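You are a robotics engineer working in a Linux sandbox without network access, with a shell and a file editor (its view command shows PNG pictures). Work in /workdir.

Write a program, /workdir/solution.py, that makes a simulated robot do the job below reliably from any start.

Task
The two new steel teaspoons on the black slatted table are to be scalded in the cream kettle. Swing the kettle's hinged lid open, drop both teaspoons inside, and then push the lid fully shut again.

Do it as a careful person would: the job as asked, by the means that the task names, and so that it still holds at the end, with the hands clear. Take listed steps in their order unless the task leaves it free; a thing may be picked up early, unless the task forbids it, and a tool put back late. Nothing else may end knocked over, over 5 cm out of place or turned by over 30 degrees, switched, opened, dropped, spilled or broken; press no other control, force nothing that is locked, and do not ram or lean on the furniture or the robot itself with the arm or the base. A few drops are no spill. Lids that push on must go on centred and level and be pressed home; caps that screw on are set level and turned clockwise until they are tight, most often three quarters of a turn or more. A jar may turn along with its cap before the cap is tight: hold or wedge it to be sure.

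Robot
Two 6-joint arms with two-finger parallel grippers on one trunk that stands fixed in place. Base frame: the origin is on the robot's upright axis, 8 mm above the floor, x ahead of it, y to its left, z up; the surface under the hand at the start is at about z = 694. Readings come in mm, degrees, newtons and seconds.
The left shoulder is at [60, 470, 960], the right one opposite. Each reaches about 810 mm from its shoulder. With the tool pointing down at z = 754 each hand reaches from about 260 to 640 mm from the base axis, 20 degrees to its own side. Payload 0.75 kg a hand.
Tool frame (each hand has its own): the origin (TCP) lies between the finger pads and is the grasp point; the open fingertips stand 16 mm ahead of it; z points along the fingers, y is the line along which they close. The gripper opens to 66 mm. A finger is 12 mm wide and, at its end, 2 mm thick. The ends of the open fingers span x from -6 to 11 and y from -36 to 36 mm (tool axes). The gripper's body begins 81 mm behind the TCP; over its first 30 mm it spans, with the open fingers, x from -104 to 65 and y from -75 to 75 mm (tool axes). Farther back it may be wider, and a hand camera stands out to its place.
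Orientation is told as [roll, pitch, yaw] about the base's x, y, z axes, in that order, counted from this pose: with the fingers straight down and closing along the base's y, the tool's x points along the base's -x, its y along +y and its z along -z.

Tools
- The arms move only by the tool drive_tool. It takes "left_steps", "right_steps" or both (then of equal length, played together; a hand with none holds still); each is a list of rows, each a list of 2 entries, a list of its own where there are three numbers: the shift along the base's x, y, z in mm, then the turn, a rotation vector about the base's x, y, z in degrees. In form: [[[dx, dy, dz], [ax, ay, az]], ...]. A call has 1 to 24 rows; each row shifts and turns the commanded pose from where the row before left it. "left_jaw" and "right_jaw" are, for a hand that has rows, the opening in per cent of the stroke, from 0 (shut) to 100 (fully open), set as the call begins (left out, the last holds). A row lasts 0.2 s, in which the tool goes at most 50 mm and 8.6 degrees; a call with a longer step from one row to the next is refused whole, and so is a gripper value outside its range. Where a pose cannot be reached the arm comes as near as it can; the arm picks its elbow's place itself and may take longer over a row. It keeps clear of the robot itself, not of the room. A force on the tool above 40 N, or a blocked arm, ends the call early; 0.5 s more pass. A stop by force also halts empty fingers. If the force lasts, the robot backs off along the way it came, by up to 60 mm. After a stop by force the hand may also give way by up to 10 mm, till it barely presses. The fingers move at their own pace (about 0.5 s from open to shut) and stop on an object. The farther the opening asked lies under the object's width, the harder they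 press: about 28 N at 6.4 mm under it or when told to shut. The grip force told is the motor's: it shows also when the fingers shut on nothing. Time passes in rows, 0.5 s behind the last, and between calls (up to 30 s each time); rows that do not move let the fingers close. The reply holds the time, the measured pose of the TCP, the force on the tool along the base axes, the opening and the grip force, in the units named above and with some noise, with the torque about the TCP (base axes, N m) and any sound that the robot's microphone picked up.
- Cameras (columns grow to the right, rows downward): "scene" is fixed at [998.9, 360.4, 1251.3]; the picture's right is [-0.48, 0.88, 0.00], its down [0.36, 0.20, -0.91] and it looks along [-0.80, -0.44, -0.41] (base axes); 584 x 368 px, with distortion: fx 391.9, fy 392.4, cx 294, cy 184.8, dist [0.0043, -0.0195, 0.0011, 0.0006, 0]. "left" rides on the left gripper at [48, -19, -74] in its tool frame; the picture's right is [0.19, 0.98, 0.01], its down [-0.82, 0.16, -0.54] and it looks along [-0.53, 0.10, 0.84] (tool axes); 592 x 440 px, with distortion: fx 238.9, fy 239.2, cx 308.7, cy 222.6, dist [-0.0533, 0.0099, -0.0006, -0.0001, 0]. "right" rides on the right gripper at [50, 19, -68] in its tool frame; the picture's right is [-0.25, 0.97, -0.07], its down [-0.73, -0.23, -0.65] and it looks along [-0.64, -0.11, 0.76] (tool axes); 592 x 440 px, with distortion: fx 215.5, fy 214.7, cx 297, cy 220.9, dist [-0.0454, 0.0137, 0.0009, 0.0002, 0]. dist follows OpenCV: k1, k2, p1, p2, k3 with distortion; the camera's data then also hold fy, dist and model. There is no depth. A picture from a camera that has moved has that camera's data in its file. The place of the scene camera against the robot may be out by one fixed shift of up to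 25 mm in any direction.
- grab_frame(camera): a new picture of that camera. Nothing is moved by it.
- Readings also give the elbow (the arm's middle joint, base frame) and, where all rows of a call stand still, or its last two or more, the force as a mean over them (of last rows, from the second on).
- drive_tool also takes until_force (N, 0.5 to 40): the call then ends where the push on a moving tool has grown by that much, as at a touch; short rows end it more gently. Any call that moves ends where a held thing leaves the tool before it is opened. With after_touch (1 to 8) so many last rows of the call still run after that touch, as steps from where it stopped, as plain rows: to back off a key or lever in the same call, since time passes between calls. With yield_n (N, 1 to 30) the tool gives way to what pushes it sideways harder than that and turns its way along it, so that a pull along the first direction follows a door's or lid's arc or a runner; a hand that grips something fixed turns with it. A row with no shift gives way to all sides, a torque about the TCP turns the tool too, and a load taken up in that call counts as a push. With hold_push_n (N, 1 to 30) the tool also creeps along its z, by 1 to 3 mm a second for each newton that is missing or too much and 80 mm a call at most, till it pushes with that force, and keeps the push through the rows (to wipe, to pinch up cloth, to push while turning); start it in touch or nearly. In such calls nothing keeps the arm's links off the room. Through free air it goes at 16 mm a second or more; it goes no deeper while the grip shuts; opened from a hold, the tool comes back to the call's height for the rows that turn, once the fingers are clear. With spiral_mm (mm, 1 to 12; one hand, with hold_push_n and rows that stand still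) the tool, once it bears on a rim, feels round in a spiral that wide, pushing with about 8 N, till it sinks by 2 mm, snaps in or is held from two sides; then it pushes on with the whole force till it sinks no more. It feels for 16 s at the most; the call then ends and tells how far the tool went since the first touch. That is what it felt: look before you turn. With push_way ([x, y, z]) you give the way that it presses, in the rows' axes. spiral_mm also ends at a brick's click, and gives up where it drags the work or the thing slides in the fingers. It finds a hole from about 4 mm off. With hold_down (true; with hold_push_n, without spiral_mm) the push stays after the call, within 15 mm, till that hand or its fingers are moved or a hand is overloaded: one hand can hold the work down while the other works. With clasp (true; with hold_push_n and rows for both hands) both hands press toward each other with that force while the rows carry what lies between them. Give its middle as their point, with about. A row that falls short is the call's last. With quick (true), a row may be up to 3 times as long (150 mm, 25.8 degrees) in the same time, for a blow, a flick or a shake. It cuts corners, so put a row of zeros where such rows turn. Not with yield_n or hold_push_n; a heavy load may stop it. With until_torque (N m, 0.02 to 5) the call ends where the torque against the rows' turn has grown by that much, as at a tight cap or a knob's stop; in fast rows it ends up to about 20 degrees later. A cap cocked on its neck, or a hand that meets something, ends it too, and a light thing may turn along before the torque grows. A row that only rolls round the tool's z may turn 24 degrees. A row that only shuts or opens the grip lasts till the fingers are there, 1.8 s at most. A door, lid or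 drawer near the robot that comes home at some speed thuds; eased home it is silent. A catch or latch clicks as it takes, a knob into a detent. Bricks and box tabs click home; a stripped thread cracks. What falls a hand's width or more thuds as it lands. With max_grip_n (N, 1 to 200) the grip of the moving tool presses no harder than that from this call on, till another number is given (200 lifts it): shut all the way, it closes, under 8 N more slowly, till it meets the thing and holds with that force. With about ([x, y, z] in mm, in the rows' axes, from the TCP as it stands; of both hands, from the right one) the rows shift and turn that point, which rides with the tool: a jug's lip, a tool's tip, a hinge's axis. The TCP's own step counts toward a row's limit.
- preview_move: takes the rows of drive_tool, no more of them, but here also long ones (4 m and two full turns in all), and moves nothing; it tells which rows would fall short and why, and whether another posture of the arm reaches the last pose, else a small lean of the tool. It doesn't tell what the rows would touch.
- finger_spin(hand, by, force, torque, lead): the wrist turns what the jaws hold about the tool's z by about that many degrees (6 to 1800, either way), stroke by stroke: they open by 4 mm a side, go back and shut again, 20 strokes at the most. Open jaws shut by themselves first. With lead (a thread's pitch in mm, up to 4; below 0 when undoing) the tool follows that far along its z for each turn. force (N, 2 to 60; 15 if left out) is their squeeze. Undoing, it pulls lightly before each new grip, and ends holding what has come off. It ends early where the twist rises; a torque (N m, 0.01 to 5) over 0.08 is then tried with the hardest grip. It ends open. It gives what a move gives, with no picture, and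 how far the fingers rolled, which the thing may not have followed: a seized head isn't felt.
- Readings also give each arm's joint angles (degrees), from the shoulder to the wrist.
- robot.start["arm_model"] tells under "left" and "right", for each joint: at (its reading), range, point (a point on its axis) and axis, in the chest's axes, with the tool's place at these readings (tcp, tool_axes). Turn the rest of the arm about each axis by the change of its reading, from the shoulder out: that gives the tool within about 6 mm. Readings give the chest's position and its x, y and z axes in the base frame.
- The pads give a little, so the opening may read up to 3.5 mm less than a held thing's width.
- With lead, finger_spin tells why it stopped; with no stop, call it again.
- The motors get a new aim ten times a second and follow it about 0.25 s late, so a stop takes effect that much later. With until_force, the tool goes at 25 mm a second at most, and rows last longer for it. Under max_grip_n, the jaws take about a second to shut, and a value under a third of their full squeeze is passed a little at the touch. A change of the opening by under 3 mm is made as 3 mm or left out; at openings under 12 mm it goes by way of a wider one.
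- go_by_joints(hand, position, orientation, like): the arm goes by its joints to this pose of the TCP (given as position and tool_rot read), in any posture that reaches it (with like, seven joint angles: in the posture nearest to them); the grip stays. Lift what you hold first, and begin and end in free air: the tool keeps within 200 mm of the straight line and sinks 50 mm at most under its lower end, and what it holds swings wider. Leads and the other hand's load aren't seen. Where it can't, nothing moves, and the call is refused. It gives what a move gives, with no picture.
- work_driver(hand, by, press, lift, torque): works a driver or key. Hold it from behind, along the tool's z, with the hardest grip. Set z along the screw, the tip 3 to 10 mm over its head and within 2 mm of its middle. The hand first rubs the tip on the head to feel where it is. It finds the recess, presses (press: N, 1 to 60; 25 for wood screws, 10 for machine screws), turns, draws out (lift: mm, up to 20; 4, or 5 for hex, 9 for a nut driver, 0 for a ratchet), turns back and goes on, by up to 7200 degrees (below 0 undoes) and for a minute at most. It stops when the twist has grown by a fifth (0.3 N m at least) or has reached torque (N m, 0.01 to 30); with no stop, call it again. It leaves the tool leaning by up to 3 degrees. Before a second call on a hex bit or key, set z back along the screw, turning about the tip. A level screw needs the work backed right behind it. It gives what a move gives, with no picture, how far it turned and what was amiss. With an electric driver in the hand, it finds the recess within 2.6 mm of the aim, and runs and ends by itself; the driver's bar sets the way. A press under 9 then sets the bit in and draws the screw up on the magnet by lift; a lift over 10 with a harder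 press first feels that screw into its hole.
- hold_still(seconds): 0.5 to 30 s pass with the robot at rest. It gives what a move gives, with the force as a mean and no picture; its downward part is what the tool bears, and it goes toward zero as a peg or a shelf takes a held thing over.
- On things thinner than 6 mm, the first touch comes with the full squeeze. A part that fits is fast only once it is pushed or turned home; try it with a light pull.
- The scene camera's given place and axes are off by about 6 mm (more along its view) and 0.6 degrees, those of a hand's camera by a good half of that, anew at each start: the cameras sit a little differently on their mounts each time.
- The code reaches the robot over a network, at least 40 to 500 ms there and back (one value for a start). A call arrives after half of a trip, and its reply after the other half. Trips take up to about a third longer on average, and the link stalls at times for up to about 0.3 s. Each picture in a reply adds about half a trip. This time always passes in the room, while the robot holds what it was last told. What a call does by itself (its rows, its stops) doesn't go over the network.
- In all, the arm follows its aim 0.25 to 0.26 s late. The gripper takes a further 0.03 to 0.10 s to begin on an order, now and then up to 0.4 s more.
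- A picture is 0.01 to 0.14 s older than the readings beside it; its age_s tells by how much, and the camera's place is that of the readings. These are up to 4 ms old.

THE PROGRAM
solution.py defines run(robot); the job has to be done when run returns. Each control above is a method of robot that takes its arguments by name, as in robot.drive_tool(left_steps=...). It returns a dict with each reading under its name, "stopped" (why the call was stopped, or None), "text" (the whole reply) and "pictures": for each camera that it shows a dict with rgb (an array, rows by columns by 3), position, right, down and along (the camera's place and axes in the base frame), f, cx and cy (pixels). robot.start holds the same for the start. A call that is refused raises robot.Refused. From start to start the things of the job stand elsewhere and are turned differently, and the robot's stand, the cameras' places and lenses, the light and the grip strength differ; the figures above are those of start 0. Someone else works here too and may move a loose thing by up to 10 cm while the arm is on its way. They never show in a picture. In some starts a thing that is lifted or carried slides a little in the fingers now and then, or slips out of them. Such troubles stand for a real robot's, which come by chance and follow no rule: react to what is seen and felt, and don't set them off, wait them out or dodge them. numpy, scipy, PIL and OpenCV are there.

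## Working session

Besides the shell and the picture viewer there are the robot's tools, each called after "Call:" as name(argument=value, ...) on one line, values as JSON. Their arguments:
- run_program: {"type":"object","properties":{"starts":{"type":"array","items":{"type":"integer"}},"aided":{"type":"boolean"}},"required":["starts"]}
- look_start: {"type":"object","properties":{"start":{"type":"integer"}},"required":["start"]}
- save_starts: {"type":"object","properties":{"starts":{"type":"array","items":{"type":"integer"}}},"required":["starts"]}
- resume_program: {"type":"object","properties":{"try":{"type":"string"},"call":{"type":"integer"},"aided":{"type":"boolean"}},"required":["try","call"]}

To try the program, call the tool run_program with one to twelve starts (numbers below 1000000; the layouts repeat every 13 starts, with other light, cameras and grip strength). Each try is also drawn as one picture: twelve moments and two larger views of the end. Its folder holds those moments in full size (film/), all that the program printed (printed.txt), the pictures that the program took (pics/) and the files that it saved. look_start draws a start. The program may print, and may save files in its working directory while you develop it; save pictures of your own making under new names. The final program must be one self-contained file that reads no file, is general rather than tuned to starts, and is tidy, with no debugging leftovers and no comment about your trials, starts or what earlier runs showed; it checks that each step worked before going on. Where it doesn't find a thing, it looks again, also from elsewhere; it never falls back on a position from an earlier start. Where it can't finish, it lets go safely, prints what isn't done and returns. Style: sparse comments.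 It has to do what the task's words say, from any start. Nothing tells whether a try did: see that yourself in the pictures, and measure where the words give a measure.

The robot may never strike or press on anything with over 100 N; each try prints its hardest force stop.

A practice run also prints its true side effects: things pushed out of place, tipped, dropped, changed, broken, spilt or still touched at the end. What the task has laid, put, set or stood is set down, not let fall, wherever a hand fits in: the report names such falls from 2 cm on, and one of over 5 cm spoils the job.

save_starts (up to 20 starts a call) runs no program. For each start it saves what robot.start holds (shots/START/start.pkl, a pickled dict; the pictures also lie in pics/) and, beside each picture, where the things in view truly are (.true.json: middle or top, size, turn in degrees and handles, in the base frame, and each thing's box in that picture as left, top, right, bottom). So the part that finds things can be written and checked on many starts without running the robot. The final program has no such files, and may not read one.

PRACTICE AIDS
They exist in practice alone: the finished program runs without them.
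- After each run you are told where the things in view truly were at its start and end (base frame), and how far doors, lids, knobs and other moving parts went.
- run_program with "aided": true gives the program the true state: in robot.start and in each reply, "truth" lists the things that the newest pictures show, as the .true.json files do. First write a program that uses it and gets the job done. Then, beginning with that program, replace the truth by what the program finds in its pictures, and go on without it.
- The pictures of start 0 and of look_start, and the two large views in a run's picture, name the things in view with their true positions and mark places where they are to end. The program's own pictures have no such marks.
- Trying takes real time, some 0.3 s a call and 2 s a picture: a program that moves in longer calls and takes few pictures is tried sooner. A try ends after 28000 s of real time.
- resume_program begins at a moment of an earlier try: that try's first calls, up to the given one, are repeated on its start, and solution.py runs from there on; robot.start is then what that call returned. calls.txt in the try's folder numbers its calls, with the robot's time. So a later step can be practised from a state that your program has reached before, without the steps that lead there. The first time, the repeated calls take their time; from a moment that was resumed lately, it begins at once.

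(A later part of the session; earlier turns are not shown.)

```bash
cd /workdir && wc -l src/*.py && cat src/e_arm.py
```

```text
   99 src/a_geom.py
  190 src/b_view.py
  150 src/c_kettle.py
  128 src/d_spoon.py
  233 src/e_arm.py
  232 src/f_plan.py
  233 src/g_rig.py
  315 src/h_job.py
 1580 total


# Arms

STROKE = 66.0
FINGERTIP = np.array([3.5, 0.0, 16.0])
PLATFORM_FRONT, PLATFORM_TOP, PLATFORM_BOTTOM = 200.0, 840.0, 760.0
TABLE_FRONT, CLUTTER_HEIGHT = 280.0, 40.0
CRANK = 11.23
LIMITS = np.array([[-125, -60, 42, -125, 12, -170], [125, 66, 160, 125, 122, 170]])
DETOURS = grid([0, -12, 12, -25, 25], [0, -4, -8, -16, -30, -48], [0, 12, 30], [0], [0, 25], [0])
# How far the joints' readings and the camera's three axes tend to be out.
DOUBTS = np.array([1.5, 0.6, 0.8, 3, 2, 3, 0.4, 0.4, 0.4])
# How far a joint's aim has to lead it before friction lets it move.
SLACK = np.array([0.1, 1.1, 0.4, 0.0, 0.15, 0.0])
# Degrees that a joint gives per N m.
GIVE = np.array([0.5, 0.33, 0.2, 1.0, 0.5, 1.0])
# Balls (x, y, z, radius in tool axes) that enclose one finger and the rest of the hand.
FINGER_BALLS = np.array([[3.5, 2, 11, 5], [2, 5, -2, 9], [1, 8, -17, 14], [0, 13, -36, 21], [0, 16, -62, 27]])
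HAND_BALLS = np.array([[0, 48, -92, 27], [0, -48, -92, 27], [0, 0, -105, 36], [0, 0, -150, 38], [0, 0, -195, 38],
                       [-50, 0, -105, 26], [-82, 0, -102, 29], [45, 0, -86, 28]])


class Arm:
    def __init__(self, rig, name, table_z):
        self.rig, self.name = rig, name
        model = rig.robot.start["arm_model"][name]
        points = np.array(model["point"])
        self.shoulder = points[1] + rig.reply["chest position"]
        self.side = np.sign(self.shoulder[1])
        self.upper, self.fore, self.hand = length(np.diff([*points[1::2], model["tcp"]], axis=0))
        self.origin, self.offsets, self.mount_turn, self.sightings = table_z * UP, np.zeros(6), np.zeros(3), []
        self.lead, self.strained = np.zeros(6), 0.0
        self.eye = self.way_out = self.hold = self.picked_at = None
        self.load = ()

    def read(self, key):
        return np.array(self.rig.reply[f"{self.name}_{key}"], float)

    @property
    def told(self):
        """The tool's pose as the motors tell it."""
        R = Rotation.from_euler("xyz", self.read("tool_rot"), degrees=True).as_matrix()
        return self.read("position"), R @ pointing(0)

    @property
    def q(self):
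        p, R = self.told
        return self.joints(p - self.origin, R) + self.offsets

    @property
    def p(self):
        return self.links(self.q)[2]

    @property
    def R(self):
        return self.links(self.q)[3]

    @property
    def opening(self):
        return float(self.read("gripper_width"))

    @property
    def push(self):
        return float(self.read("wrist_force")[2])

    def joints(self, p, R):
        wrist = p + self.origin - self.hand * R[..., 2] - self.shoulder
        reach = length(wrist)
        bend = np.arccos(np.clip((reach ** 2 - self.upper ** 2 - self.fore ** 2) / (2 * self.upper * self.fore), -1, 1))
        lift = np.arccos(wrist[..., 2] / reach) - np.angle(self.upper + self.fore * np.exp(1j * bend))
        waist, shoulder, elbow = bearing(wrist), np.degrees(lift) - CRANK, np.degrees(bend) + CRANK
        W = inverse(about("z", waist) @ about("y", shoulder + elbow)) @ R
        pitch = np.degrees(np.arccos(np.clip(W[..., 2, 2], -1, 1)))
        return np.stack([waist, shoulder, elbow, bearing(W[..., 2]), pitch, bearing(W[..., 2, :] * [-1, 1, 1])], -1)

    def links(self, q):
        """Elbow, wrist, TCP and tool axes at these joint angles."""
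        waist = about("z", q[..., 0])
        fore = waist @ about("y", q[..., 1] + q[..., 2])
        R = fore @ about("z", q[..., 3]) @ about("y", q[..., 4]) @ about("z", q[..., 5])
        elbow = self.shoulder - self.origin + self.upper * (waist @ about("y", q[..., 1] + CRANK))[..., 2]
        wrist = elbow + self.fore * fore[..., 2]
        return elbow, wrist, wrist + self.hand * R[..., 2], R

    def camera(self, q, mount_turn):
        p, R = self.links(q)[2:]
        R = R @ turn(mount_turn)
        return p + R @ self.eye.p, R @ self.eye.R

    def learn(self, axes, height):
        """Fit the joints' offsets and the table's height to the camera's axes and heights seen so far."""
        self.sightings.append((self.q - self.offsets, axes, height))
        readings, axes, heights = map(np.array, zip(*self.sightings))

        def residuals(v):
            p, R = self.camera(readings + v[:6], v[6:9])
            return np.r_[turn_of(R @ inverse(axes)).ravel() / 0.25, (p[:, 2] - v[9] - heights) / 1.5, v[:9] / DOUBTS]

        guess = np.r_[self.offsets, self.mount_turn, 0]
        v = least_squares(residuals, guess, loss="soft_l1", x_scale=np.r_[DOUBTS, 10]).x
        self.offsets, self.mount_turn, self.origin = v[:6], v[6:9], self.origin + v[9] * UP

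    def ease(self, p, R):
        """Degrees to the nearest joint limit; negative where the pose is out of reach."""
        q = self.joints(p, R) - self.offsets
        return np.minimum(q - LIMITS[0], LIMITS[1] - q).min(-1)

    def balls(self, q, opening=None, load=()):
        """Middles and radii of balls round the forearm and hand, and the fingers if their opening is given."""
        elbow, wrist, p, R = self.links(q)
        parts = [HAND_BALLS, np.reshape(load, (-1, 4))]
        if opening is not None:
            parts += [(FINGER_BALLS + [0, opening / 2, 0, 0]) * [1, side, 1, 1] for side in (1, -1)]
        parts = np.vstack(parts)
        fore = wrist[..., None, :] + np.linspace(0.2, 0.8, 4)[:, None] * (elbow - wrist)[..., None, :]
        return np.concatenate([fore, p[..., None, :] + parts[:, :3] @ inverse(R)], -2), np.r_[[38] * 4, parts[:, 3]]

    def bulk(self):
        return self.balls(self.q, self.opening)

    def clearance(self, q, obstacle, opening=None, load=()):
        middles, radii = self.balls(q, opening, load)
        x, z = middles[..., 0], middles[..., 2] + self.origin[2]
        platform = np.hypot(np.maximum(x - PLATFORM_FRONT, 0), z - np.clip(z, PLATFORM_BOTTOM, PLATFORM_TOP))
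        return (np.minimum(obstacle(middles), platform) - radii).min(-1)

    def call(self, rows, **options):
        self.rig.reply = self.rig.listen(self.rig.robot.drive_tool(**{f"{self.name}_steps": rows}, **options))
        if self.rig.reply["stopped"]:
            self.lead, self.strained = np.zeros(6), 0.0
            raise Trouble(self.rig.reply["stopped"].split(";")[0])

    def grip(self, opening, force=200):
        self.call([STILL] * 4, max_grip_n=force, **{f"{self.name}_jaw": 100 * opening / STROKE})

    def open_to(self, opening):
        if abs(self.opening - opening) > 4:
            self.grip(opening)

    def divided(self, path, pace):
        """Joint waypoints at most pace mm and 7 degrees of the tool apart."""
        points = [path[0]]
        for a, b in zip(path, path[1:]):
            p, R = self.links(np.linspace(a, b, 9))[2:]
            steps = 8 * max(length(np.diff(p, axis=0)).max() / pace, length(turn_of(R[1:] @ inverse(R[:-1]))).max() / 7)
            points += list(np.linspace(a, b, int(steps) + 2)[1:])
        return np.array(points)

    def rows(self, path):
        p, R = self.links(path - self.offsets)[2:]
        rows = []
        for shift, spin in zip(np.diff(p, axis=0), turn_of(R[1:] @ inverse(R[:-1]))):
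            n = int(max(length(shift) / 48, length(spin) / 8.4)) + 1
            rows += [[(shift / n).tolist(), (spin / n).tolist()]] * n
        return rows

    def drive(self, path, pace):
        path = self.divided([self.q, *path], pace)
        leads = [self.lead]
        for step in np.diff(path, axis=0):
            leads.append(np.clip(leads[-1] + 4 * step, -SLACK, SLACK))
        rows = self.rows(path + leads) + [STILL]
        self.lead = np.zeros(6)
        for i in range(0, len(rows), 24):
            self.call(rows[i:i + 24])
        self.lead = np.clip(leads[-1] + path[-1] - self.q, -SLACK, SLACK)

    def line(self, p, R=None, pace=20.0):
        R = self.R if R is None else R
        shares = np.linspace(0, 1, int(length(p - self.p) / 18) + 2)[1:, None]
        self.drive(self.joints(self.p + shares * (p - self.p), turn(shares * turn_of(R @ self.R.T)) @ self.R), pace)

    def settle(self, p, R, within=1.5, pace=20.0):
        for _ in range(5):
            if length(p - self.p) < within and length(turn_of(R @ self.R.T)) < within + 0.5:
                break
            self.line(p, R, pace)

    def strain(self, force):
        """Pull upward by about that many newtons more, or press down if negative."""
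        levers = np.degrees(self.links(self.q + np.eye(6))[2] - self.p)[:, 2] / 1000
        self.call(self.rows(np.linspace(self.q, self.q + force * levers * GIVE, 3)) + [STILL] * 2)
        self.lead = np.sign(force * levers) * SLACK
        self.strained += force

    def relax(self):
        while abs(self.strained) > 1:
            self.strain(-np.clip(self.strained, -12, 12))
            self.lead = -self.lead

    def press(self, force, done=lambda: False):
        """Bear down till it is done or the force reads that much. Returns whether something took the push."""
        lowest = self.p[2] - 25
        for _ in range(18):
            self.strain(-3.0)
            if done() or self.push > force:
                return True
            if self.p[2] < lowest:
                break
        return False

    def travel(self, p, R, pace=36.0):
        """Go to a pose through free air, raising, drawing in and swinging the arm as far as the way needs it."""
        def gaps(q):
            things = self.clearance(q, lambda points: self.rig.from_things(points, self), self.opening, self.load)
            table = self.clearance(q, lambda points: points[..., 2] - CLUTTER_HEIGHT, self.opening, self.load)
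            return np.stack([things, table], -1)

        def room(*path):
            """What is left over the wanted gaps, which narrow toward the way's ends."""
            q = self.divided(path, 15)
            wanted = end_gaps - 3 + 0.25 * length(self.links(q)[2] - ends)[..., None]
            return (gaps(q) - wanted.min(0, initial=35)).min()

        def risk(q):
            """A load is carried low and over the table."""
            x, _, z = self.links(q)[2].T
            high, off_table = np.maximum([z - max(p[2], self.p[2]), TABLE_FRONT + 40 - x], 0)
            return 0.1 * high + off_table if len(self.load) else 0

        start, end = self.q, self.joints(p, R)
        ends, end_gaps = np.array([[self.p], [p]]), gaps(np.array([[start], [end]]))
        for wanted in (0, -8, -20):
            if room(start, end) >= wanted:
                return self.drive([end], pace)
            outs, ins = ([via for via in np.clip(q + DETOURS, *LIMITS) if room(q, via) >= wanted] for q in (start, end))
            first, second = np.reshape(list(product(outs, ins)), (-1, 2, 6)).swapaxes(0, 1)
            cost = length(first - start) + length(second - end) + sum(map(risk, np.linspace(first, second, 3)))
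            for i in np.argsort(cost)[:3000]:
                if room(first[i], second[i]) >= wanted:
                    return self.drive([first[i], second[i], end], pace)
        raise Trouble(f"no free way for the {self.name} arm")
```

```bash
cd /workdir && cat src/h_job.py
```

```text
# The job

EMPTY = 0.4


class Job(Rig):
    def __init__(self, robot):
        super().__init__(robot)
        self.inside = self.maybe_inside = self.misses = 0

    @property
    def surely_left(self):
        return self.inside + self.maybe_inside < 2

    def attempt(self, step, tries):
        for left in reversed(range(tries)):
            try:
                return step()
            except (Trouble, self.robot.Refused) as trouble:
                if not left:
                    raise
                print(f"Trying again: {trouble}")
                self.stand_back()

    def let_go(self, arm):
        """Ease off, open the fingers and leave by the way they came."""
        if arm.way_out is not None:
            (way, opening), arm.way_out = arm.way_out, None
            arm.relax()
            arm.open_to(opening)
            arm.line(arm.p + arm.R @ way)

    def stand_back(self):
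        for arm in self.arms:
            if arm.hold is not None and arm.opening < EMPTY:
                # A spoon that slipped over the mouth may be inside; a search of the table settles it.
                self.maybe_inside += length((arm.p - self.kettle.p)[:2]) < 110
                arm.hold, arm.load, self.spoons, self.likely = None, (), [], arm.p * [1, 1, 0]
        for move in (self.let_go, self.put_spoon_back, self.park, self.park):
            for arm in sorted(self.arms, key=lambda arm: -arm.p[2]):
                try:
                    move(arm)
                except (Trouble, self.robot.Refused) as trouble:
                    print(f"While standing back: {trouble}")

    def reach_for(self, arm, pose, opening, back):
        """Bring the fingers to pose(0) on the kettle by way of pose(back), looking as they near it."""
        p, R = pose(back)
        arm.travel(p, R)
        arm.open_to(opening)
        arm.way_out = (p - pose(0)[0]) @ R, opening
        for distance, within in ((back / 2, 3.0), (0, 1.5)):
            if self.check_kettle() > 18:
                raise Trouble("the kettle has moved")
            self.align(arm, self.hand_view(arm))
            self.handled |= not distance
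            arm.settle(*pose(distance), within)

    def reach_knob(self, arm, hold):
        self.reach_for(arm, lambda back: knob_pose(self.kettle, hold, self.kettle.lid, back), KNOB_OPENING, 45)

    def pinch(self, arm, what):
        arm.grip(0)
        if not 17 < arm.opening < 30:
            raise Trouble(f"the fingers missed the {what}")

    def slide_kettle(self, goal):
        plan = plan_slide(self.arms, self.kettle, goal)
        if plan is None:
            raise Trouble("the kettle's handle is out of reach")
        arm, way = plan
        self.park(self.other(arm))
        self.reach_for(arm, lambda back: handle_pose(self.kettle, way, back), HANDLE_OPENING, HOLDING_BACK)
        self.pinch(arm, "handle")
        poses = [handle_pose(self.kettle.toward(goal, share), way) for share in np.linspace(0.1, 1, 10)]
        self.kettle = self.kettle.toward(goal, 1)
        arm.drive([arm.joints(p + 3 * UP, R) for p, R in poses], 5)
        self.let_go(arm)
        self.check_lid()

    def unlatch(self, puller, holder):
        """Pull harder little by little, holding the kettle down the firmer, till the lid comes up."""
        height = puller.p[2]
        for _ in range(24):
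            puller.strain(2)
            if puller.p[2] > height + 5:
                puller.strained = 0.0
                return
            if puller.push < -30:
                break
            if holder.push < min(4 - puller.push, 25):
                holder.strain(-3.0)
        raise Trouble("the lid's catch did not give")

    def swing(self, arm, hold, start, end):
        """A light pinch lets the knob turn in the fingers, and a slightly low arc keeps the kettle on the table."""
        arm.grip(0, 8)
        angles = np.linspace(start, end, int(abs(end - start) / 6) + 2)[1:]
        for stretch in np.array_split(angles, len(angles) // 5 + 1):
            poses = [knob_pose(self.kettle, hold, angle) for angle in stretch]
            arm.drive([arm.joints(p - 3 * UP, R) for p, R in poses], 5)
            self.kettle = self.kettle.with_lid(stretch[-1])
            if arm.opening < 8:
                raise Trouble("the knob slipped out of the fingers")

    def open_lid(self):
        if self.check_lid():
            return
        for limit in (1.6, 2.2, 2.2):
            plan = plan_opening(self.arms, self.kettle, limit)
            goal = None if plan else handier_place(self.arms, self.kettle, self.obstacles())
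            if goal is None:
                break
            self.slide_kettle(goal)
        plan = plan or plan_opening(self.arms, self.kettle)
        if plan is None:
            raise Trouble("the two arms cannot both reach the kettle")
        puller, hold, holder, way = plan
        self.park(puller)
        self.reach_for(holder, lambda back: spout_pose(self.kettle, way, back), 0, HOLDING_BACK)
        if not holder.press(16):
            raise Trouble("the kettle is not held down")
        self.reach_knob(puller, hold)
        self.pinch(puller, "knob")
        self.unlatch(puller, holder)
        holder.relax()
        self.swing(puller, hold, 5, LID_AJAR)
        self.let_go(holder)
        self.park(holder)
        self.swing(puller, hold, LID_AJAR, LID_OPEN + 1)
        self.let_go(puller)
        if not self.check_lid():
            raise Trouble("the lid did not stay open")
        self.sounds = ""

    def choose_hold(self, place):
        options = []
        for arm in self.arms:
            for cost, hold in spoon_holds(arm, place, self.kettle.distance):
                options.append((-cost - min(plan_drop(arm, self.kettle, spoon_balls(hold))[0], RELAY_COST), arm, hold))
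        if not options:
            raise Trouble("a teaspoon lies out of reach")
        return best_first(options)[0][1:]

    def view_spoon(self, arm, hold, place):
        """A view from just before the grip or, where the arm can't go there, from farther off."""
        def worth(cameras, sees):
            spoon = placed(SPOON_BALLS[:, :3], place)[0]
            return sees(spoon).mean(1) * clear_sight(cameras, spoon, self.kettle).mean(1)

        p, R = spoon_look_pose(place, hold)
        if not np.isfinite(pose_cost(arm, p[None], R[None], self.kettle.distance, STROKE)[0]):
            return self.look_at(place * [1, 1, 0], 240, worth, [arm])
        self.park(self.other(arm))
        arm.open_to(STROKE)
        arm.travel(p, R)
        return self.hand_view(arm)

    def eye_spoon(self, place):
        """Look closely till the spoon is where the hand expects it. Returns the arm, its hold and the place."""
        for _ in range(4):
            arm, hold = self.choose_hold(place)
            view = self.view_spoon(arm, hold, place)
            self.kettle.hide_in(view)
            found = [(score - length(seen[:2] - place[:2]) / 500, seen)
                     for score, seen in find_spoons(view, place, [170, 170])
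                     if score > (SPOON_GLIMPSED if same_spoon(seen, place) and self.surely_left else SPOON_SEEN)]
            if not found:
                return None
            expected, place = place, best_first(found)[0][1]
            if same_spoon(place, expected) and np.isfinite(spoon_cost(arm, place, hold[None], self.kettle.distance)[0]):
                return arm, hold, place
        return None

    def pick(self, arm, hold, place):
        p, R = spoon_pose(place, hold)
        arm.open_to(SPOON_OPENING)
        arm.travel(p + 40 * UP, R)
        arm.way_out = 70 * R[2], SPOON_OPENING
        arm.settle(p + 18 * UP, R, 2.5)
        arm.settle(p, R, 2.0, 8)
        if self.misses % 2:
            arm.line(p - 5 * UP, R, 3)
        arm.grip(0)
        if not EMPTY < arm.opening < 12:
            self.misses += 1
            raise Trouble("the fingers missed the teaspoon")
        arm.way_out, arm.hold, arm.load, arm.picked_at = None, hold, spoon_balls(hold), place
        self.maybe_inside = min(self.maybe_inside, 1 - self.inside)
        arm.line(p + 80 * UP, R, 12)

    def check_grip(self, arm):
        if arm.opening < EMPTY:
            raise Trouble("the teaspoon slipped out of the fingers")

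    def release(self, arm, opening, way_out):
        self.check_grip(arm)
        self.sounds = ""
        arm.grip(opening)
        arm.hold, arm.load, arm.way_out = None, (), (way_out @ arm.R, opening)

    def lay_down(self, arm, place):
        p, R = spoon_pose(place, arm.hold * [1, 0, 1, 1])
        arm.travel(p + 70 * UP, R)
        arm.settle(p + 15 * UP, R, 3)
        arm.settle(p, R, 2, 6)
        self.release(arm, SPOON_OPENING, 70 * UP)
        self.spoons.insert(0, place)
        self.let_go(arm)

    def put_spoon_back(self, arm):
        if arm.hold is not None:
            self.lay_down(arm, arm.picked_at)

    def deliver(self, arm):
        """Drop the held spoon in, or lay it ready for the other arm. It stays held if the kettle has moved."""
        self.check_grip(arm)
        cost, above, p, R = plan_drop(arm, self.kettle, arm.load)
        if cost > RELAY_COST and cost > plan_drop(self.other(arm), self.kettle, arm.load)[0]:
            place = plan_relay(arm, self.other(arm), arm.hold, self.kettle, self.obstacles())
            if place is not None:
                self.lay_down(arm, place)
                return
        if not np.isfinite(cost):
            raise Trouble("the kettle's mouth is out of reach")
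        arm.travel(above, R, 28)
        if self.check_kettle() > 12:
            return
        arm.settle(above, R, 3)
        arm.settle(p, R, 3, 10)
        self.release(arm, DROP_OPENING, above - p)
        if "thud" not in self.sounds:
            arm.grip(DROP_OPENING + 12)
        self.inside += "thud" in self.sounds
        self.maybe_inside += "thud" not in self.sounds
        self.let_go(arm)

    def next_spoon(self):
        """The arm, its hold and the place for a teaspoon that lies on the table, or None."""
        self.spoons = self.spoons[:2 - self.inside]
        for afresh in (False, True):
            if afresh:
                self.survey(2 - self.inside)
            while self.spoons:
                target = self.eye_spoon(self.spoons.pop(0))
                if target:
                    return target
        return None

    def load_spoons(self):
        for _ in range(20):
            carrier = next((arm for arm in self.arms if arm.hold is not None), None)
            if carrier:
                self.deliver(carrier)
                continue
            if self.inside == 2:
                return
            self.open_lid()
            target = self.next_spoon()
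            if target:
                self.pick(*target)
            elif self.surely_left:
                raise Trouble("a teaspoon is not found")
            else:
                return
        raise Trouble("the teaspoons do not get into the kettle")

    def shut_lid(self):
        top = LID_OPEN if self.check_lid() else 0
        cost, arm, hold = plan_swing(self.arms, self.kettle, top)
        if not np.isfinite(cost):
            raise Trouble("the lid is out of reach")
        self.park(self.other(arm))
        self.reach_knob(arm, hold)
        if self.kettle.open:
            self.pinch(arm, "knob")
            self.swing(arm, hold, self.kettle.lid, 4)
            arm.grip(KNOB_OPENING)
        arm.way_out = 50 * arm.R[2], KNOB_OPENING
        arm.line(*knob_pose(self.kettle, hold, 0), 6)
        arm.press(26, lambda: "click" in self.sounds)
        self.let_go(arm)
        if self.check_lid() or "click" not in self.sounds:
            raise Trouble("the lid has not clicked home")

    def put_kettle_back(self):
        for _ in range(3):
            if self.kettle.apart(self.home) < 25:
                return
            self.slide_kettle(self.home)
        raise Trouble("the kettle is not back in its place")

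    def tidy_up(self):
        for arm in self.arms:
            self.put_spoon_back(arm)
        if self.home:
            self.check_lid()
            self.put_kettle_back()


def run(robot):
    job = Job(robot)
    work = [("check the cameras", job.calibrate, 2), ("find the kettle", job.agree_on_kettle, 4),
            ("find the teaspoons", lambda: job.survey(2), 2), ("open the lid", job.open_lid, 7),
            ("drop both teaspoons in", job.load_spoons, 8), ("push the lid shut", job.shut_lid, 5)]
    for steps in (work, [("leave things in their places", job.tidy_up, 4)]):
        try:
            while steps:
                job.attempt(*steps[0][1:])
                print(f"Done: {steps.pop(0)[0]}.")
        except (Trouble, robot.Refused) as trouble:
            print(f"Giving up: {trouble}. Not done: {', '.join(step[0] for step in steps)}.")
        job.stand_back()
```

```bash
cd /workdir && cat src/g_rig.py
```

```text
# Looking

TABLE_GUESS = 700.0
KETTLE_AREA = [470, -60], [200, 360]
SPOON_AREA = [430, 20], [230, 460]
SPOON_REACH = 630.0
KETTLE_SEEN, KETTLE_GLIMPSED = 0.09, 0.035
SPOON_SEEN, SPOON_GLIMPSED = 0.7, 0.5
EVERY_WAY = np.arange(-180, 180, 6)
EITHER_LID = LID_DOWN, LID_UP
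SIGHTING_POSTURES = np.array([[0, 26, 55, -45, 100, -50], [-45, -4, 82, 0, 90, 0], [-72, 10, 78, 45, 95, 50]])


class Rig:
    """The arms, the cameras and what they have shown."""

    def __init__(self, robot):
        self.robot, self.reply = robot, robot.start
        self.arms = [Arm(self, "left", TABLE_GUESS), Arm(self, "right", TABLE_GUESS)]
        self.scene = self.slats = self.kettle = self.last_seen = self.home = None
        self.handled, self.sounds = False, ""
        self.spoons, self.clutter, self.likely = [], np.zeros((0, 3)), np.array([400, 0, 0])

    def other(self, arm):
        return self.arms[arm is self.arms[0]]

    def from_things(self, points, arm):
        room = from_balls(points, *self.other(arm).bulk())
        return room if self.kettle is None else np.minimum(room, self.kettle.distance(points))

    def obstacles(self):
        return np.vstack([self.clutter, *(placed(np.vstack(spoon_outline()), place)[0] for place in self.spoons[:2])])

    def listen(self, reply):
        self.sounds += str(reply.get("heard") or "")
        return reply

    def grab(self, camera):
        return View(self.listen(self.robot.grab_frame(camera=camera))["pictures"][camera])

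    def park(self, *arms):
        for arm in arms:
            p = np.array([330, 540 * arm.side, 420])
            if length(arm.p - p) > 40:
                arm.travel(p, pointing(75 * arm.side, 20))

    def level_scene(self):
        for _ in range(3):
            self.scene = self.grab("scene")
            fit = self.scene.fit_slats(self.scene.p[2] - TABLE_GUESS - 15, 50)
            if fit:
                self.slats = about("z", bearing(fit[0][:, 0]))
                self.scene.R, self.scene.p[2] = self.slats @ fit[0].T @ self.scene.R, fit[1]
                return
        raise Trouble("the slatted table is not seen")

    def find_eye(self, arm):
        """Place the hand's camera against its fingers, and keep a margin round what they hide."""
        fits = []
        for lean in (20, 40, 0):
            if fits:
                arm.line(arm.p, pointing(75 * arm.side, lean))
            eye = self.grab(arm.name).in_tool(*arm.told)
            fits = best_first([*fits, eye.find_mount(arm.opening)])
            if fits[0][0] > 0.45:
                break
        arm.eye, eye.p = eye, fits[0][1]
        eye.hide_fingers(arm.opening)
        eye.clear = cv2.erode(eye.clear, np.ones((31, 31)))

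    def calibrate(self):
        self.park(*self.arms)
        self.level_scene()
        for arm in self.arms:
            self.find_eye(arm)
            for posture in SIGHTING_POSTURES:
                arm.travel(*arm.links(posture * [arm.side, 1, 1, arm.side, 1, arm.side])[2:])
                self.hand_view(arm)
            self.park(arm)
        if min(len(arm.sightings) for arm in self.arms) < 2:
            raise Trouble("a hand's camera does not see the slatted table")

    def scene_view(self):
        view = self.grab("scene")
        view.p, view.R = self.scene.p, self.scene.R
        for arm in self.arms if self.kettle else ():
            view.hide_balls(*arm.bulk(), self.kettle.p + 100 * UP)
        return view

    def hand_view(self, arm):
        """A picture referred to the table, which also tells how the arm truly stands."""
        view = self.grab(arm.name)
        view.p, view.R = arm.eye.p, arm.eye.R
        view.hide_fingers(arm.opening)
        view.p, view.R = arm.camera(arm.q, arm.mount_turn)
        doubt = 40 if len(arm.sightings) < 3 else 12
        fit = view.fit_slats(view.p[2], doubt)
        if fit and length(turn_of(self.slats @ fit[0].T)) < 0.3 * doubt and abs(fit[1] - view.p[2]) < doubt:
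            arm.learn(self.slats @ fit[0].T @ view.R, fit[1])
            view.p, view.R = arm.camera(arm.q, arm.mount_turn)
        view.hide_balls(*self.other(arm).bulk(), view.p + 500 * view.R[:, 2])
        return view

    def look_at(self, target, distance, worth, arms=None):
        def obstacle(points):
            if self.kettle is None:
                return points[..., 2] - 320
            return np.minimum(self.kettle.distance(points) - 30, points[..., 2] - 110)

        plans = [(*plan_look(arm, target, distance, worth, obstacle), arm) for arm in arms or self.arms]
        cost, p, R, arm = min(plans, key=lambda plan: plan[0])
        if not np.isfinite(cost):
            raise Trouble("there is no place to look from")
        self.park(self.other(arm))
        arm.travel(p, R)
        arm.open_to(STROKE)
        return self.hand_view(arm)

    def look_at_kettle(self, kettle, distance, rise, arms=None):
        """A hand's view of the kettle's top from that many degrees above, rather from the spout's side."""
        top = kettle.p + RIM * UP
        handle = np.linspace([70, 0, 180], [125, 0, 170], 5)
        outline = kettle.p + np.vstack([top_outline(kettle.lid)[0][::6], handle]) @ kettle.R.T

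        def worth(cameras, sees):
            toward = unit(cameras - top)
            too_steep = np.degrees(np.arcsin(toward[:, 2])) - rise
            return sees(outline).mean(1) - (too_steep / 45) ** 2 - 0.15 * toward @ kettle.R[:, 0]

        return self.look_at(top, distance, worth, arms)

    def locate_kettle(self):
        """Find the kettle and the state of its lid. Returns its x, y and height as the scene camera has them, or None.

        Only a hand's view from above tells spout and handle surely apart.
        """
        self.park(*self.arms)
        scene = self.scene_view()
        score, place, lid = find_kettle(scene, *KETTLE_AREA, EVERY_WAY, EITHER_LID)
        guesses = [Kettle(*place[:3], lid)] + [Kettle(450, y, 0) for y in (-200, -20, 160)]
        self.kettle = guesses[0] if score > KETTLE_SEEN else self.kettle
        for guess in guesses:
            view = self.look_at_kettle(guess, 280, 55)
            near = [find_kettle(view, guess.p, [130, 130], EVERY_WAY, [lids]) for lids in EITHER_LID]
            far = [find_kettle(scene, place, [44, 44], place[2:3], [[lid]]) for _, place, lid in near]
            states = [Kettle(*place[:3], lid) for _, place, lid in near]
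            scores = np.array([[fit[0] for fit in fits] for fits in (near, far)])
            if scores[0].max() > KETTLE_SEEN:
                break
        else:
            raise Trouble("the kettle is not found")
        totals = scores.sum(0)
        if np.ptp(totals) < 0.035:
            self.kettle = states[1]
            view = self.look_at_kettle(self.kettle, 280, 30)
            totals += [fit_near(view, state, [state.lid])[0] for state in states]
        self.kettle, (score, place, _) = states[totals.argmax()], far[totals.argmax()]
        return place[[0, 1, 3]] if score > KETTLE_GLIMPSED else None

    def agree_on_kettle(self):
        """Bring the three cameras in line with each other."""
        in_scene = self.locate_kettle()
        if in_scene is None:
            raise Trouble("the scene camera does not show the kettle")
        self.scene.p = self.scene.p + self.kettle.p - in_scene
        self.home = self.last_seen = self.kettle
        for arm in self.arms:
            self.align(arm, self.look_at_kettle(self.kettle, 240, 55, [arm]))
        if self.check_kettle() > 18:
            raise Trouble("the kettle has moved")

    def note_kettle(self, place):
        """Returns how far it stands from where it was last seen. If someone else moved it, its home moves along."""
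        self.kettle = self.kettle.at(place)
        shift, self.last_seen = self.kettle.p - self.last_seen.p, self.kettle
        if length(shift) > 25 and not self.handled:
            self.home = self.home.at(self.home.p + shift)
        self.handled &= any(arm.way_out for arm in self.arms)
        return length(shift)

    def check_lid(self):
        """Whether the lid stands open."""
        in_scene = self.locate_kettle()
        if in_scene is None or length((in_scene - self.kettle.p)[:2]) > 30:
            raise Trouble("the kettle has moved")
        self.note_kettle(in_scene)
        return self.kettle.open

    def check_kettle(self):
        """How far the scene camera shows the kettle to have moved."""
        view = self.scene_view()
        score, place, _ = refit(view, self.kettle, [self.kettle.lid])
        if score < KETTLE_GLIMPSED or (self.kettle.open and score < refit(view, self.kettle, LID_DOWN)[0] - 0.005):
            raise Trouble("the kettle or its lid is not as it was")
        return self.note_kettle(place)

    def align(self, arm, view):
        """Shift an arm's idea of where it is till its camera has the kettle in the right place."""
        score, place, lid = fit_near(view, self.kettle, EITHER_LID[self.kettle.open])
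        weight = np.interp(score, [KETTLE_GLIMPSED, KETTLE_SEEN], [0, 1])
        arm.origin[:2] += weight * (place[:2] - self.kettle.p[:2])
        if weight > 0.5:
            self.kettle = Kettle(*self.kettle.p[:2], place[2], lid)

    def survey(self, wanted):
        """Look over the table till that many teaspoons have shown clearly, and list the likely ones."""
        def sightings(view):
            self.kettle.hide_in(view)
            found = find_spoons(view, *SPOON_AREA)
            return [(score, place) for score, place in found if score > SPOON_GLIMPSED and place[0] < SPOON_REACH]

        def worth(cameras, sees):
            return sees(cells) * clear_sight(cameras, cells, self.kettle) @ need / need.sum()

        self.park(*self.arms)
        seen, self.clutter = [sightings(self.scene_view())], np.zeros((0, 3))
        cells = grid(np.arange(260, SPOON_REACH, 30), span(450, 30), [0])
        need = 1 / (1 + (length(cells - self.likely) / 300) ** 4)
        for score, place in seen[0]:
            need += 20 * (score - SPOON_GLIMPSED) * (length(cells[:, :2] - place[:2]) < 90)
        need *= length(cells - self.kettle.p) > 85
        for _ in range(6):
            target = cells[(np.exp(-(length(cells - cells[:, None]) / 170) ** 2) @ need).argmax()]
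            view = self.look_at(target, 380, worth)
            seen.append(sightings(view))
            need *= 1 - 0.8 * (view.sees(cells[None]) * clear_sight(view.p[None], cells, self.kettle))[0]
            self.clutter = np.vstack([self.clutter, pale_things(view, *SPOON_AREA)])
            ranked = agreed(seen[::-1])
            if sum(weight > 0.33 for weight, _ in ranked) >= wanted:
                break
        self.spoons = [place for weight, place in ranked if weight > 0.12]
```

```bash
cd /workdir && cat src/d_spoon.py && cat dev/ed.py && cat dev/mk.sh && cat dev/dbg.py
```

```text
# A teaspoon, in its own axes: x from its middle toward the bowl. Its place is x, y and yaw.

BOWL = np.array([48.8, 0.0, 8.4])
# Half width and height above the table along the handle.
SPOON_HANDLE = np.array([[-68, -55, -35, -15, 5, 15, 25],
                         [4.4, 4.4, 4, 3, 2.3, 2.3, 3.2],
                         [2.6, 4.7, 8.2, 12, 13, 13.5, 10]])
SPOON_BALLS = np.array([[-63, 0, 3, 7], [-40, 0, 7, 6], [-15, 0, 11, 6],
                        [10, 0, 12, 6], [38, 0, 6, 14], [58, 0, 6, 13]])


def spoon_outline():
    """The bowl's rim and the handle's two edges, all anticlockwise."""
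    oval = heading(np.linspace(-160, 160, 36))
    bowl = oval * [22.3, 14.6, 0] * (1 - oval[:, :1] * [0, 0.15, 0]) + BOWL
    x = np.linspace(24, -69, 22)
    edge = np.stack([x, *(np.interp(x, SPOON_HANDLE[0], row) for row in SPOON_HANDLE[1:])], 1)
    return bowl, edge, edge[::-1] * [1, -1, 1]


def spoon_score(view, places, blur):
    """Is there an edge with something bright inside it all round the outline? The weakest stretches count most."""
    starts, ends = segments(spoon_outline())
    outward = unit(np.cross(ends - starts, UP))
    inside = view.project(placed(starts - np.where(starts[:, :1] > 26, 5, 2) * outward, places))
    outside = view.project(placed(starts + 6 * outward, places))
    gleam = np.clip(sample(view.log, inside) - sample(view.log, outside), -0.15, 0.3) * sample(view.clear, outside)
    evidence = view.support(placed(starts, places), placed(ends, places), blur) + gleam
    return np.average(np.sort(evidence.reshape(-1, 11, 7).mean(2)), 1, 0.8 ** np.arange(11))


def steel_bonus(view, place):
    """Steel is brighter than the slats and glints in the bowl; a gap between slats runs on past the handle's end."""
    def level(points, share):
        return np.percentile(sample(view.log, view.project(placed(np.vstack(points), place))), share)

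    bowl, left, right = spoon_outline()
    inside = [BOWL + (bowl - BOWL) * scale for scale in (0.2, 0.45, 0.7, 0.9)]
    outside = [BOWL + (bowl - BOWL) * scale for scale in (1.35, 1.6)]
    glint = min(level(inside, 95) - level(inside, 40), 0.6)
    bright = [level(inside, 35) - level(outside, 65),
              level([left * [1, y, 1] for y in (-0.5, 0, 0.5)], 30) - level([left + [0, 7, 0], right - [0, 7, 0]], 65)]
    beyond = segments([np.linspace([-76, y, 2], [-130, y, 0], 12) for y in (-3.5, 3.5)])
    fan = place + grid([0], [0], span(2, 0.5))
    runs_on = view.support(*(placed(points, fan) for points in beyond), 1.0).mean(1).max(initial=0)
    return np.clip(bright, -0.2, 0.4) @ [0.3, 0.15] + 0.45 * glint - 0.35 * runs_on


def bright_ovals(view, middle, reach, count):
    """Spots on the table that could be a spoon's bowl."""
    cell = 2.0
    xs, ys = middle[0] + span(reach[0] + 32, cell), middle[1] + span(reach[1] + 32, cell)
    table = grid(xs, ys, BOWL[2:]).reshape(len(xs), len(ys), 3)
    clear = cv2.erode(view.sees(table).astype(np.float32), np.ones((5, 5)))
    if not clear.any():
        return []
    flat = sample(view.log, view.project(table))
    ground = cv2.medianBlur((flat * 45).astype(np.uint8), 41) / np.float32(45)
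    layers = blurred(np.dstack([edge_field(flat, clear), clear * np.clip(3 * (flat - ground), 0, 1)]), 0.8)
    best = 0
    for yaw in range(0, 360, 24):
        rim = ((spoon_outline()[0] - BOWL) @ about("z", yaw))[:, :2] / cell + 16
        shape = cv2.fillPoly(np.zeros((33, 33), np.uint8), [(16 * rim).astype(np.int32)], 255, cv2.LINE_AA, 4)
        shape = shape / np.float32(255)
        pattern = np.dstack([edge_field(shape, np.ones_like(shape)), shape - blurred(shape, 3)])
        best = np.maximum(best, cv2.matchTemplate(layers, pattern, cv2.TM_CCORR))
    peaks = (best == cv2.dilate(best, np.ones((9, 9)))) & (best > 1)
    return table[16:-16, 16:-16][peaks][np.argsort(-best[peaks])[:count]]


def overlap(a, b):
    apart = length(placed(SPOON_BALLS[:, :3], a)[0, :, None] - placed(SPOON_BALLS[:, :3], b)[0])
    return apart[-2:, -2:].min() < 15 or (apart.min(1) < 15).sum() >= 4


def distinct(fits):
    kept = []
    for score, place in best_first(fits):
        if not any(overlap(place, other) for _, other in kept):
            kept.append((score, place))
    return kept


def fit_spoon(view, place):
    blur = view.blur_for(2.0, [*place[:2], 0])
    place, _ = climb(lambda rows: spoon_score(view, rows, blur), place, 2.0, 2)
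    place, score = climb(lambda rows: spoon_score(view, rows, 0.6) - (rows[:, 3] / 25) ** 2, np.r_[place, 0], 1.0, 3)
    return score + steel_bonus(view, place[:3]), place[:3]


def find_spoons(view, middle, reach):
    """Scores and places of what looks like a teaspoon, best first."""
    yaws, rough = np.arange(-180, 180, 2.0), []
    for spot in bright_ovals(view, middle, reach, 60):
        places = np.column_stack([(spot - BOWL[0] * heading(yaws))[:, :2], yaws])
        scores = spoon_score(view, places, view.blur_for(2.0, spot))
        peaks = (scores > np.roll(scores, 1)) & (scores > np.roll(scores, -1))
        rough += best_first(zip(scores[peaks], places[peaks]))[:3]
    fits = [fit_spoon(view, place) for _, place in best_first(rough)[:36]]
    for (_, place), slide, flip in product(distinct(fits)[:3], span(16, 8), (0, 180)):
        fits.append(fit_spoon(view, place + slide * heading(place[2]) + [0, 0, flip]))
    return distinct(fits)


def pale_things(view, middle, reach):
    """Points of the table that something broad and pale covers."""
    xs, ys = middle[0] + span(reach[0], 3), middle[1] + span(reach[1], 3)
    table = grid(xs, ys, [15]).reshape(len(xs), len(ys), 3)
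    flat, seen = sample(view.log, view.project(table)), view.sees(table)
    pale = seen & (flat > np.median(flat[seen]) + 0.8)
    return table[::3, ::3][cv2.morphologyEx(pale.astype(np.uint8), cv2.MORPH_OPEN, np.ones((5, 5)))[::3, ::3] > 0]


def same_spoon(a, b):
    return length(a[:2] - b[:2]) < 30 and abs(wrap(a[2] - b[2])) < 15


def agreed(sightings):
    """Places from several views, weighted by how clearly and how often they showed."""
    ranked = []
    for place in (place for found in sightings for _, place in found):
        if not any(same_spoon(place, other) for _, other in ranked):
            weights = [max([score - 0.5 for score, other in found if same_spoon(place, other)], default=0)
                       for found in sightings]
            ranked.append((sum(weights), place))
    return best_first(ranked)
def sub(f,*pairs):
    f='/workdir/src/'+f
    s=open(f).read()
    for a,b in pairs:
        assert a in s,(f,a)
        s=s.replace(a,b)
    open(f,'w').write(s)
def cut(f,a,b,new):
    f='/workdir/src/'+f
    s=open(f).read(); i=s.index(a); j=s.index(b,i) if b else len(s)
    open(f,'w').write(s[:i]+new+s[j:])
#!/bin/bash
cd /workdir; cat src/*.py "$@" dev/rec.py > solution.py; python -m py_compile solution.py

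np.set_printoptions(suppress=True, linewidth=220, precision=1)
_trace = open('trace.txt', 'w')
def _say(*a): print('[%d]' % (len(_R.log) - 1), *a, file=_trace, flush=True)
def _truth(name):
    o = _R.log[-1][2]
    return [t for t in o.get('truth') or [] if t['name'] == name]
def _s(x):
    if isinstance(x, Arm): return x.name
    if isinstance(x, Kettle): return 'K%s' % np.array([*x.p[:2], x.yaw, x.lid])
    if callable(x) or isinstance(x, (Rig, View)): return ''
    if isinstance(x, (tuple, list)): return '(' + ' '.join(_s(y) for y in x) + ')'
    if isinstance(x, float): return '%.2f' % x
    if isinstance(x, np.ndarray) and x.ndim > 1: return 'z%s' % (x[:, 2] * 10) if x.shape == (3, 3) else '..'
    return str(x)
def _wrap(cls, n, after=None):
    f = getattr(cls, n)
    def g(*a, **k):
        if not after: _say('>', n, *[_s(x) for x in a])
        r = f(*a, **k)
        if after: _say('  ', n, *[_s(x) for x in a[:1]], after(r, *a))
        return r
    setattr(cls, n, g)
for _n in 'slide_kettle open_lid reach_knob swing pick lay_down deliver shut_lid put_kettle_back stand_back'.split():
    if hasattr(Job, _n): _wrap(Job, _n)
_wrap(Job, 'survey', lambda r, j, *a: _s(j.spoons))
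_wrap(Job, 'unlatch', lambda r, j, a, *x: 'F %s' % a.read('wrist_force'))
_wrap(Job, 'pinch', lambda r, j, a, *x: a.opening)
_wrap(Arm, 'press', lambda r, a, *x: '%s F %s strained %.0f tip %s' % (r, a.read('wrist_force'), a.strained, a.p + a.R @ FINGERTIP))
_wrap(Arm, 'settle', lambda r, a, p, *x: 'off %s F %s w %.1f' % (a.p - p, a.read('wrist_force'), a.opening))
_wrap(Arm, 'learn', lambda r, a, axes, h: '%s %s %s res %s %.1f' % (a.offsets, a.mount_turn, a.origin, turn_of(a.camera(a.q, a.mount_turn)[1] @ axes.T), a.camera(a.q, a.mount_turn)[0][2] - h))
_wrap(Rig, 'align', lambda r, j, a, v: '%s %s' % (a.name, a.origin))
_drive = Arm.drive
_drives = []
def _d(a, path, pace):
    q0, l0 = a.q, a.lead.copy()
    _drive(a, path, pace)
    _drives.append((len(_R.log) - 1, a.name, pace, q0, l0, path[-1], a.q, a.links(path[-1])[2] - a.links(q0)[2], a.p - a.links(path[-1])[2], len(path), length((a.links(a.q)[1] - a.shoulder)[:2])))
    if pace == 5: _say('    drive', a.name, 'off', (a.p - a.links(path[-1])[2]) @ a.rig.kettle.R, 'dq', a.q - path[-1], 'lid', [t['now'] for t in _truth('kettle lid')], [t['tilt'] for t in _truth('kettle')])
Arm.drive = _d
_views = []
_fk, _fs = find_kettle, find_spoons
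def _keep(kind, view, *a):
    _views.append((kind, len(_R.log) - 1, view.p.copy(), view.R.copy(), np.packbits(view.clear > 0), a))
def find_kettle(view, *a):
    r = _fk(view, *a); t = _truth('kettle lid'); e = ''; _keep('kettle', view, *a)
    if t:
        yaw = bearing(np.array(t[0]['axis'])) - 90; c = np.array(t[0]['pivot']) - HINGE[0] * heading(yaw)
        e = 'err %s %.1f true lid %.1f' % (r[1][:2] - c[:2], wrap(r[1][2] - yaw), t[0]['now']) + ''.join(' TILT %s' % k['tilt'] for k in _truth('kettle') if k['tilt'])
    _say('    kettle', _R.log[-1][1].get('camera'), _s(r), e)
    return r
def find_spoons(view, *a):
    r = _fs(view, *a); _keep('spoons', view, *a)
    _say('    spoons', _R.log[-1][1].get('camera'), _s(r[:4]), [(t['centre'][:2], t['yaw']) for t in _truth('teaspoon')])
    return r
_run0 = run
def run(robot):
    import pickle
    try: _run0(robot)
    finally: pickle.dump(_views, open('views.pkl', 'wb')); pickle.dump(_drives, open('drives.pkl', 'wb'))
```

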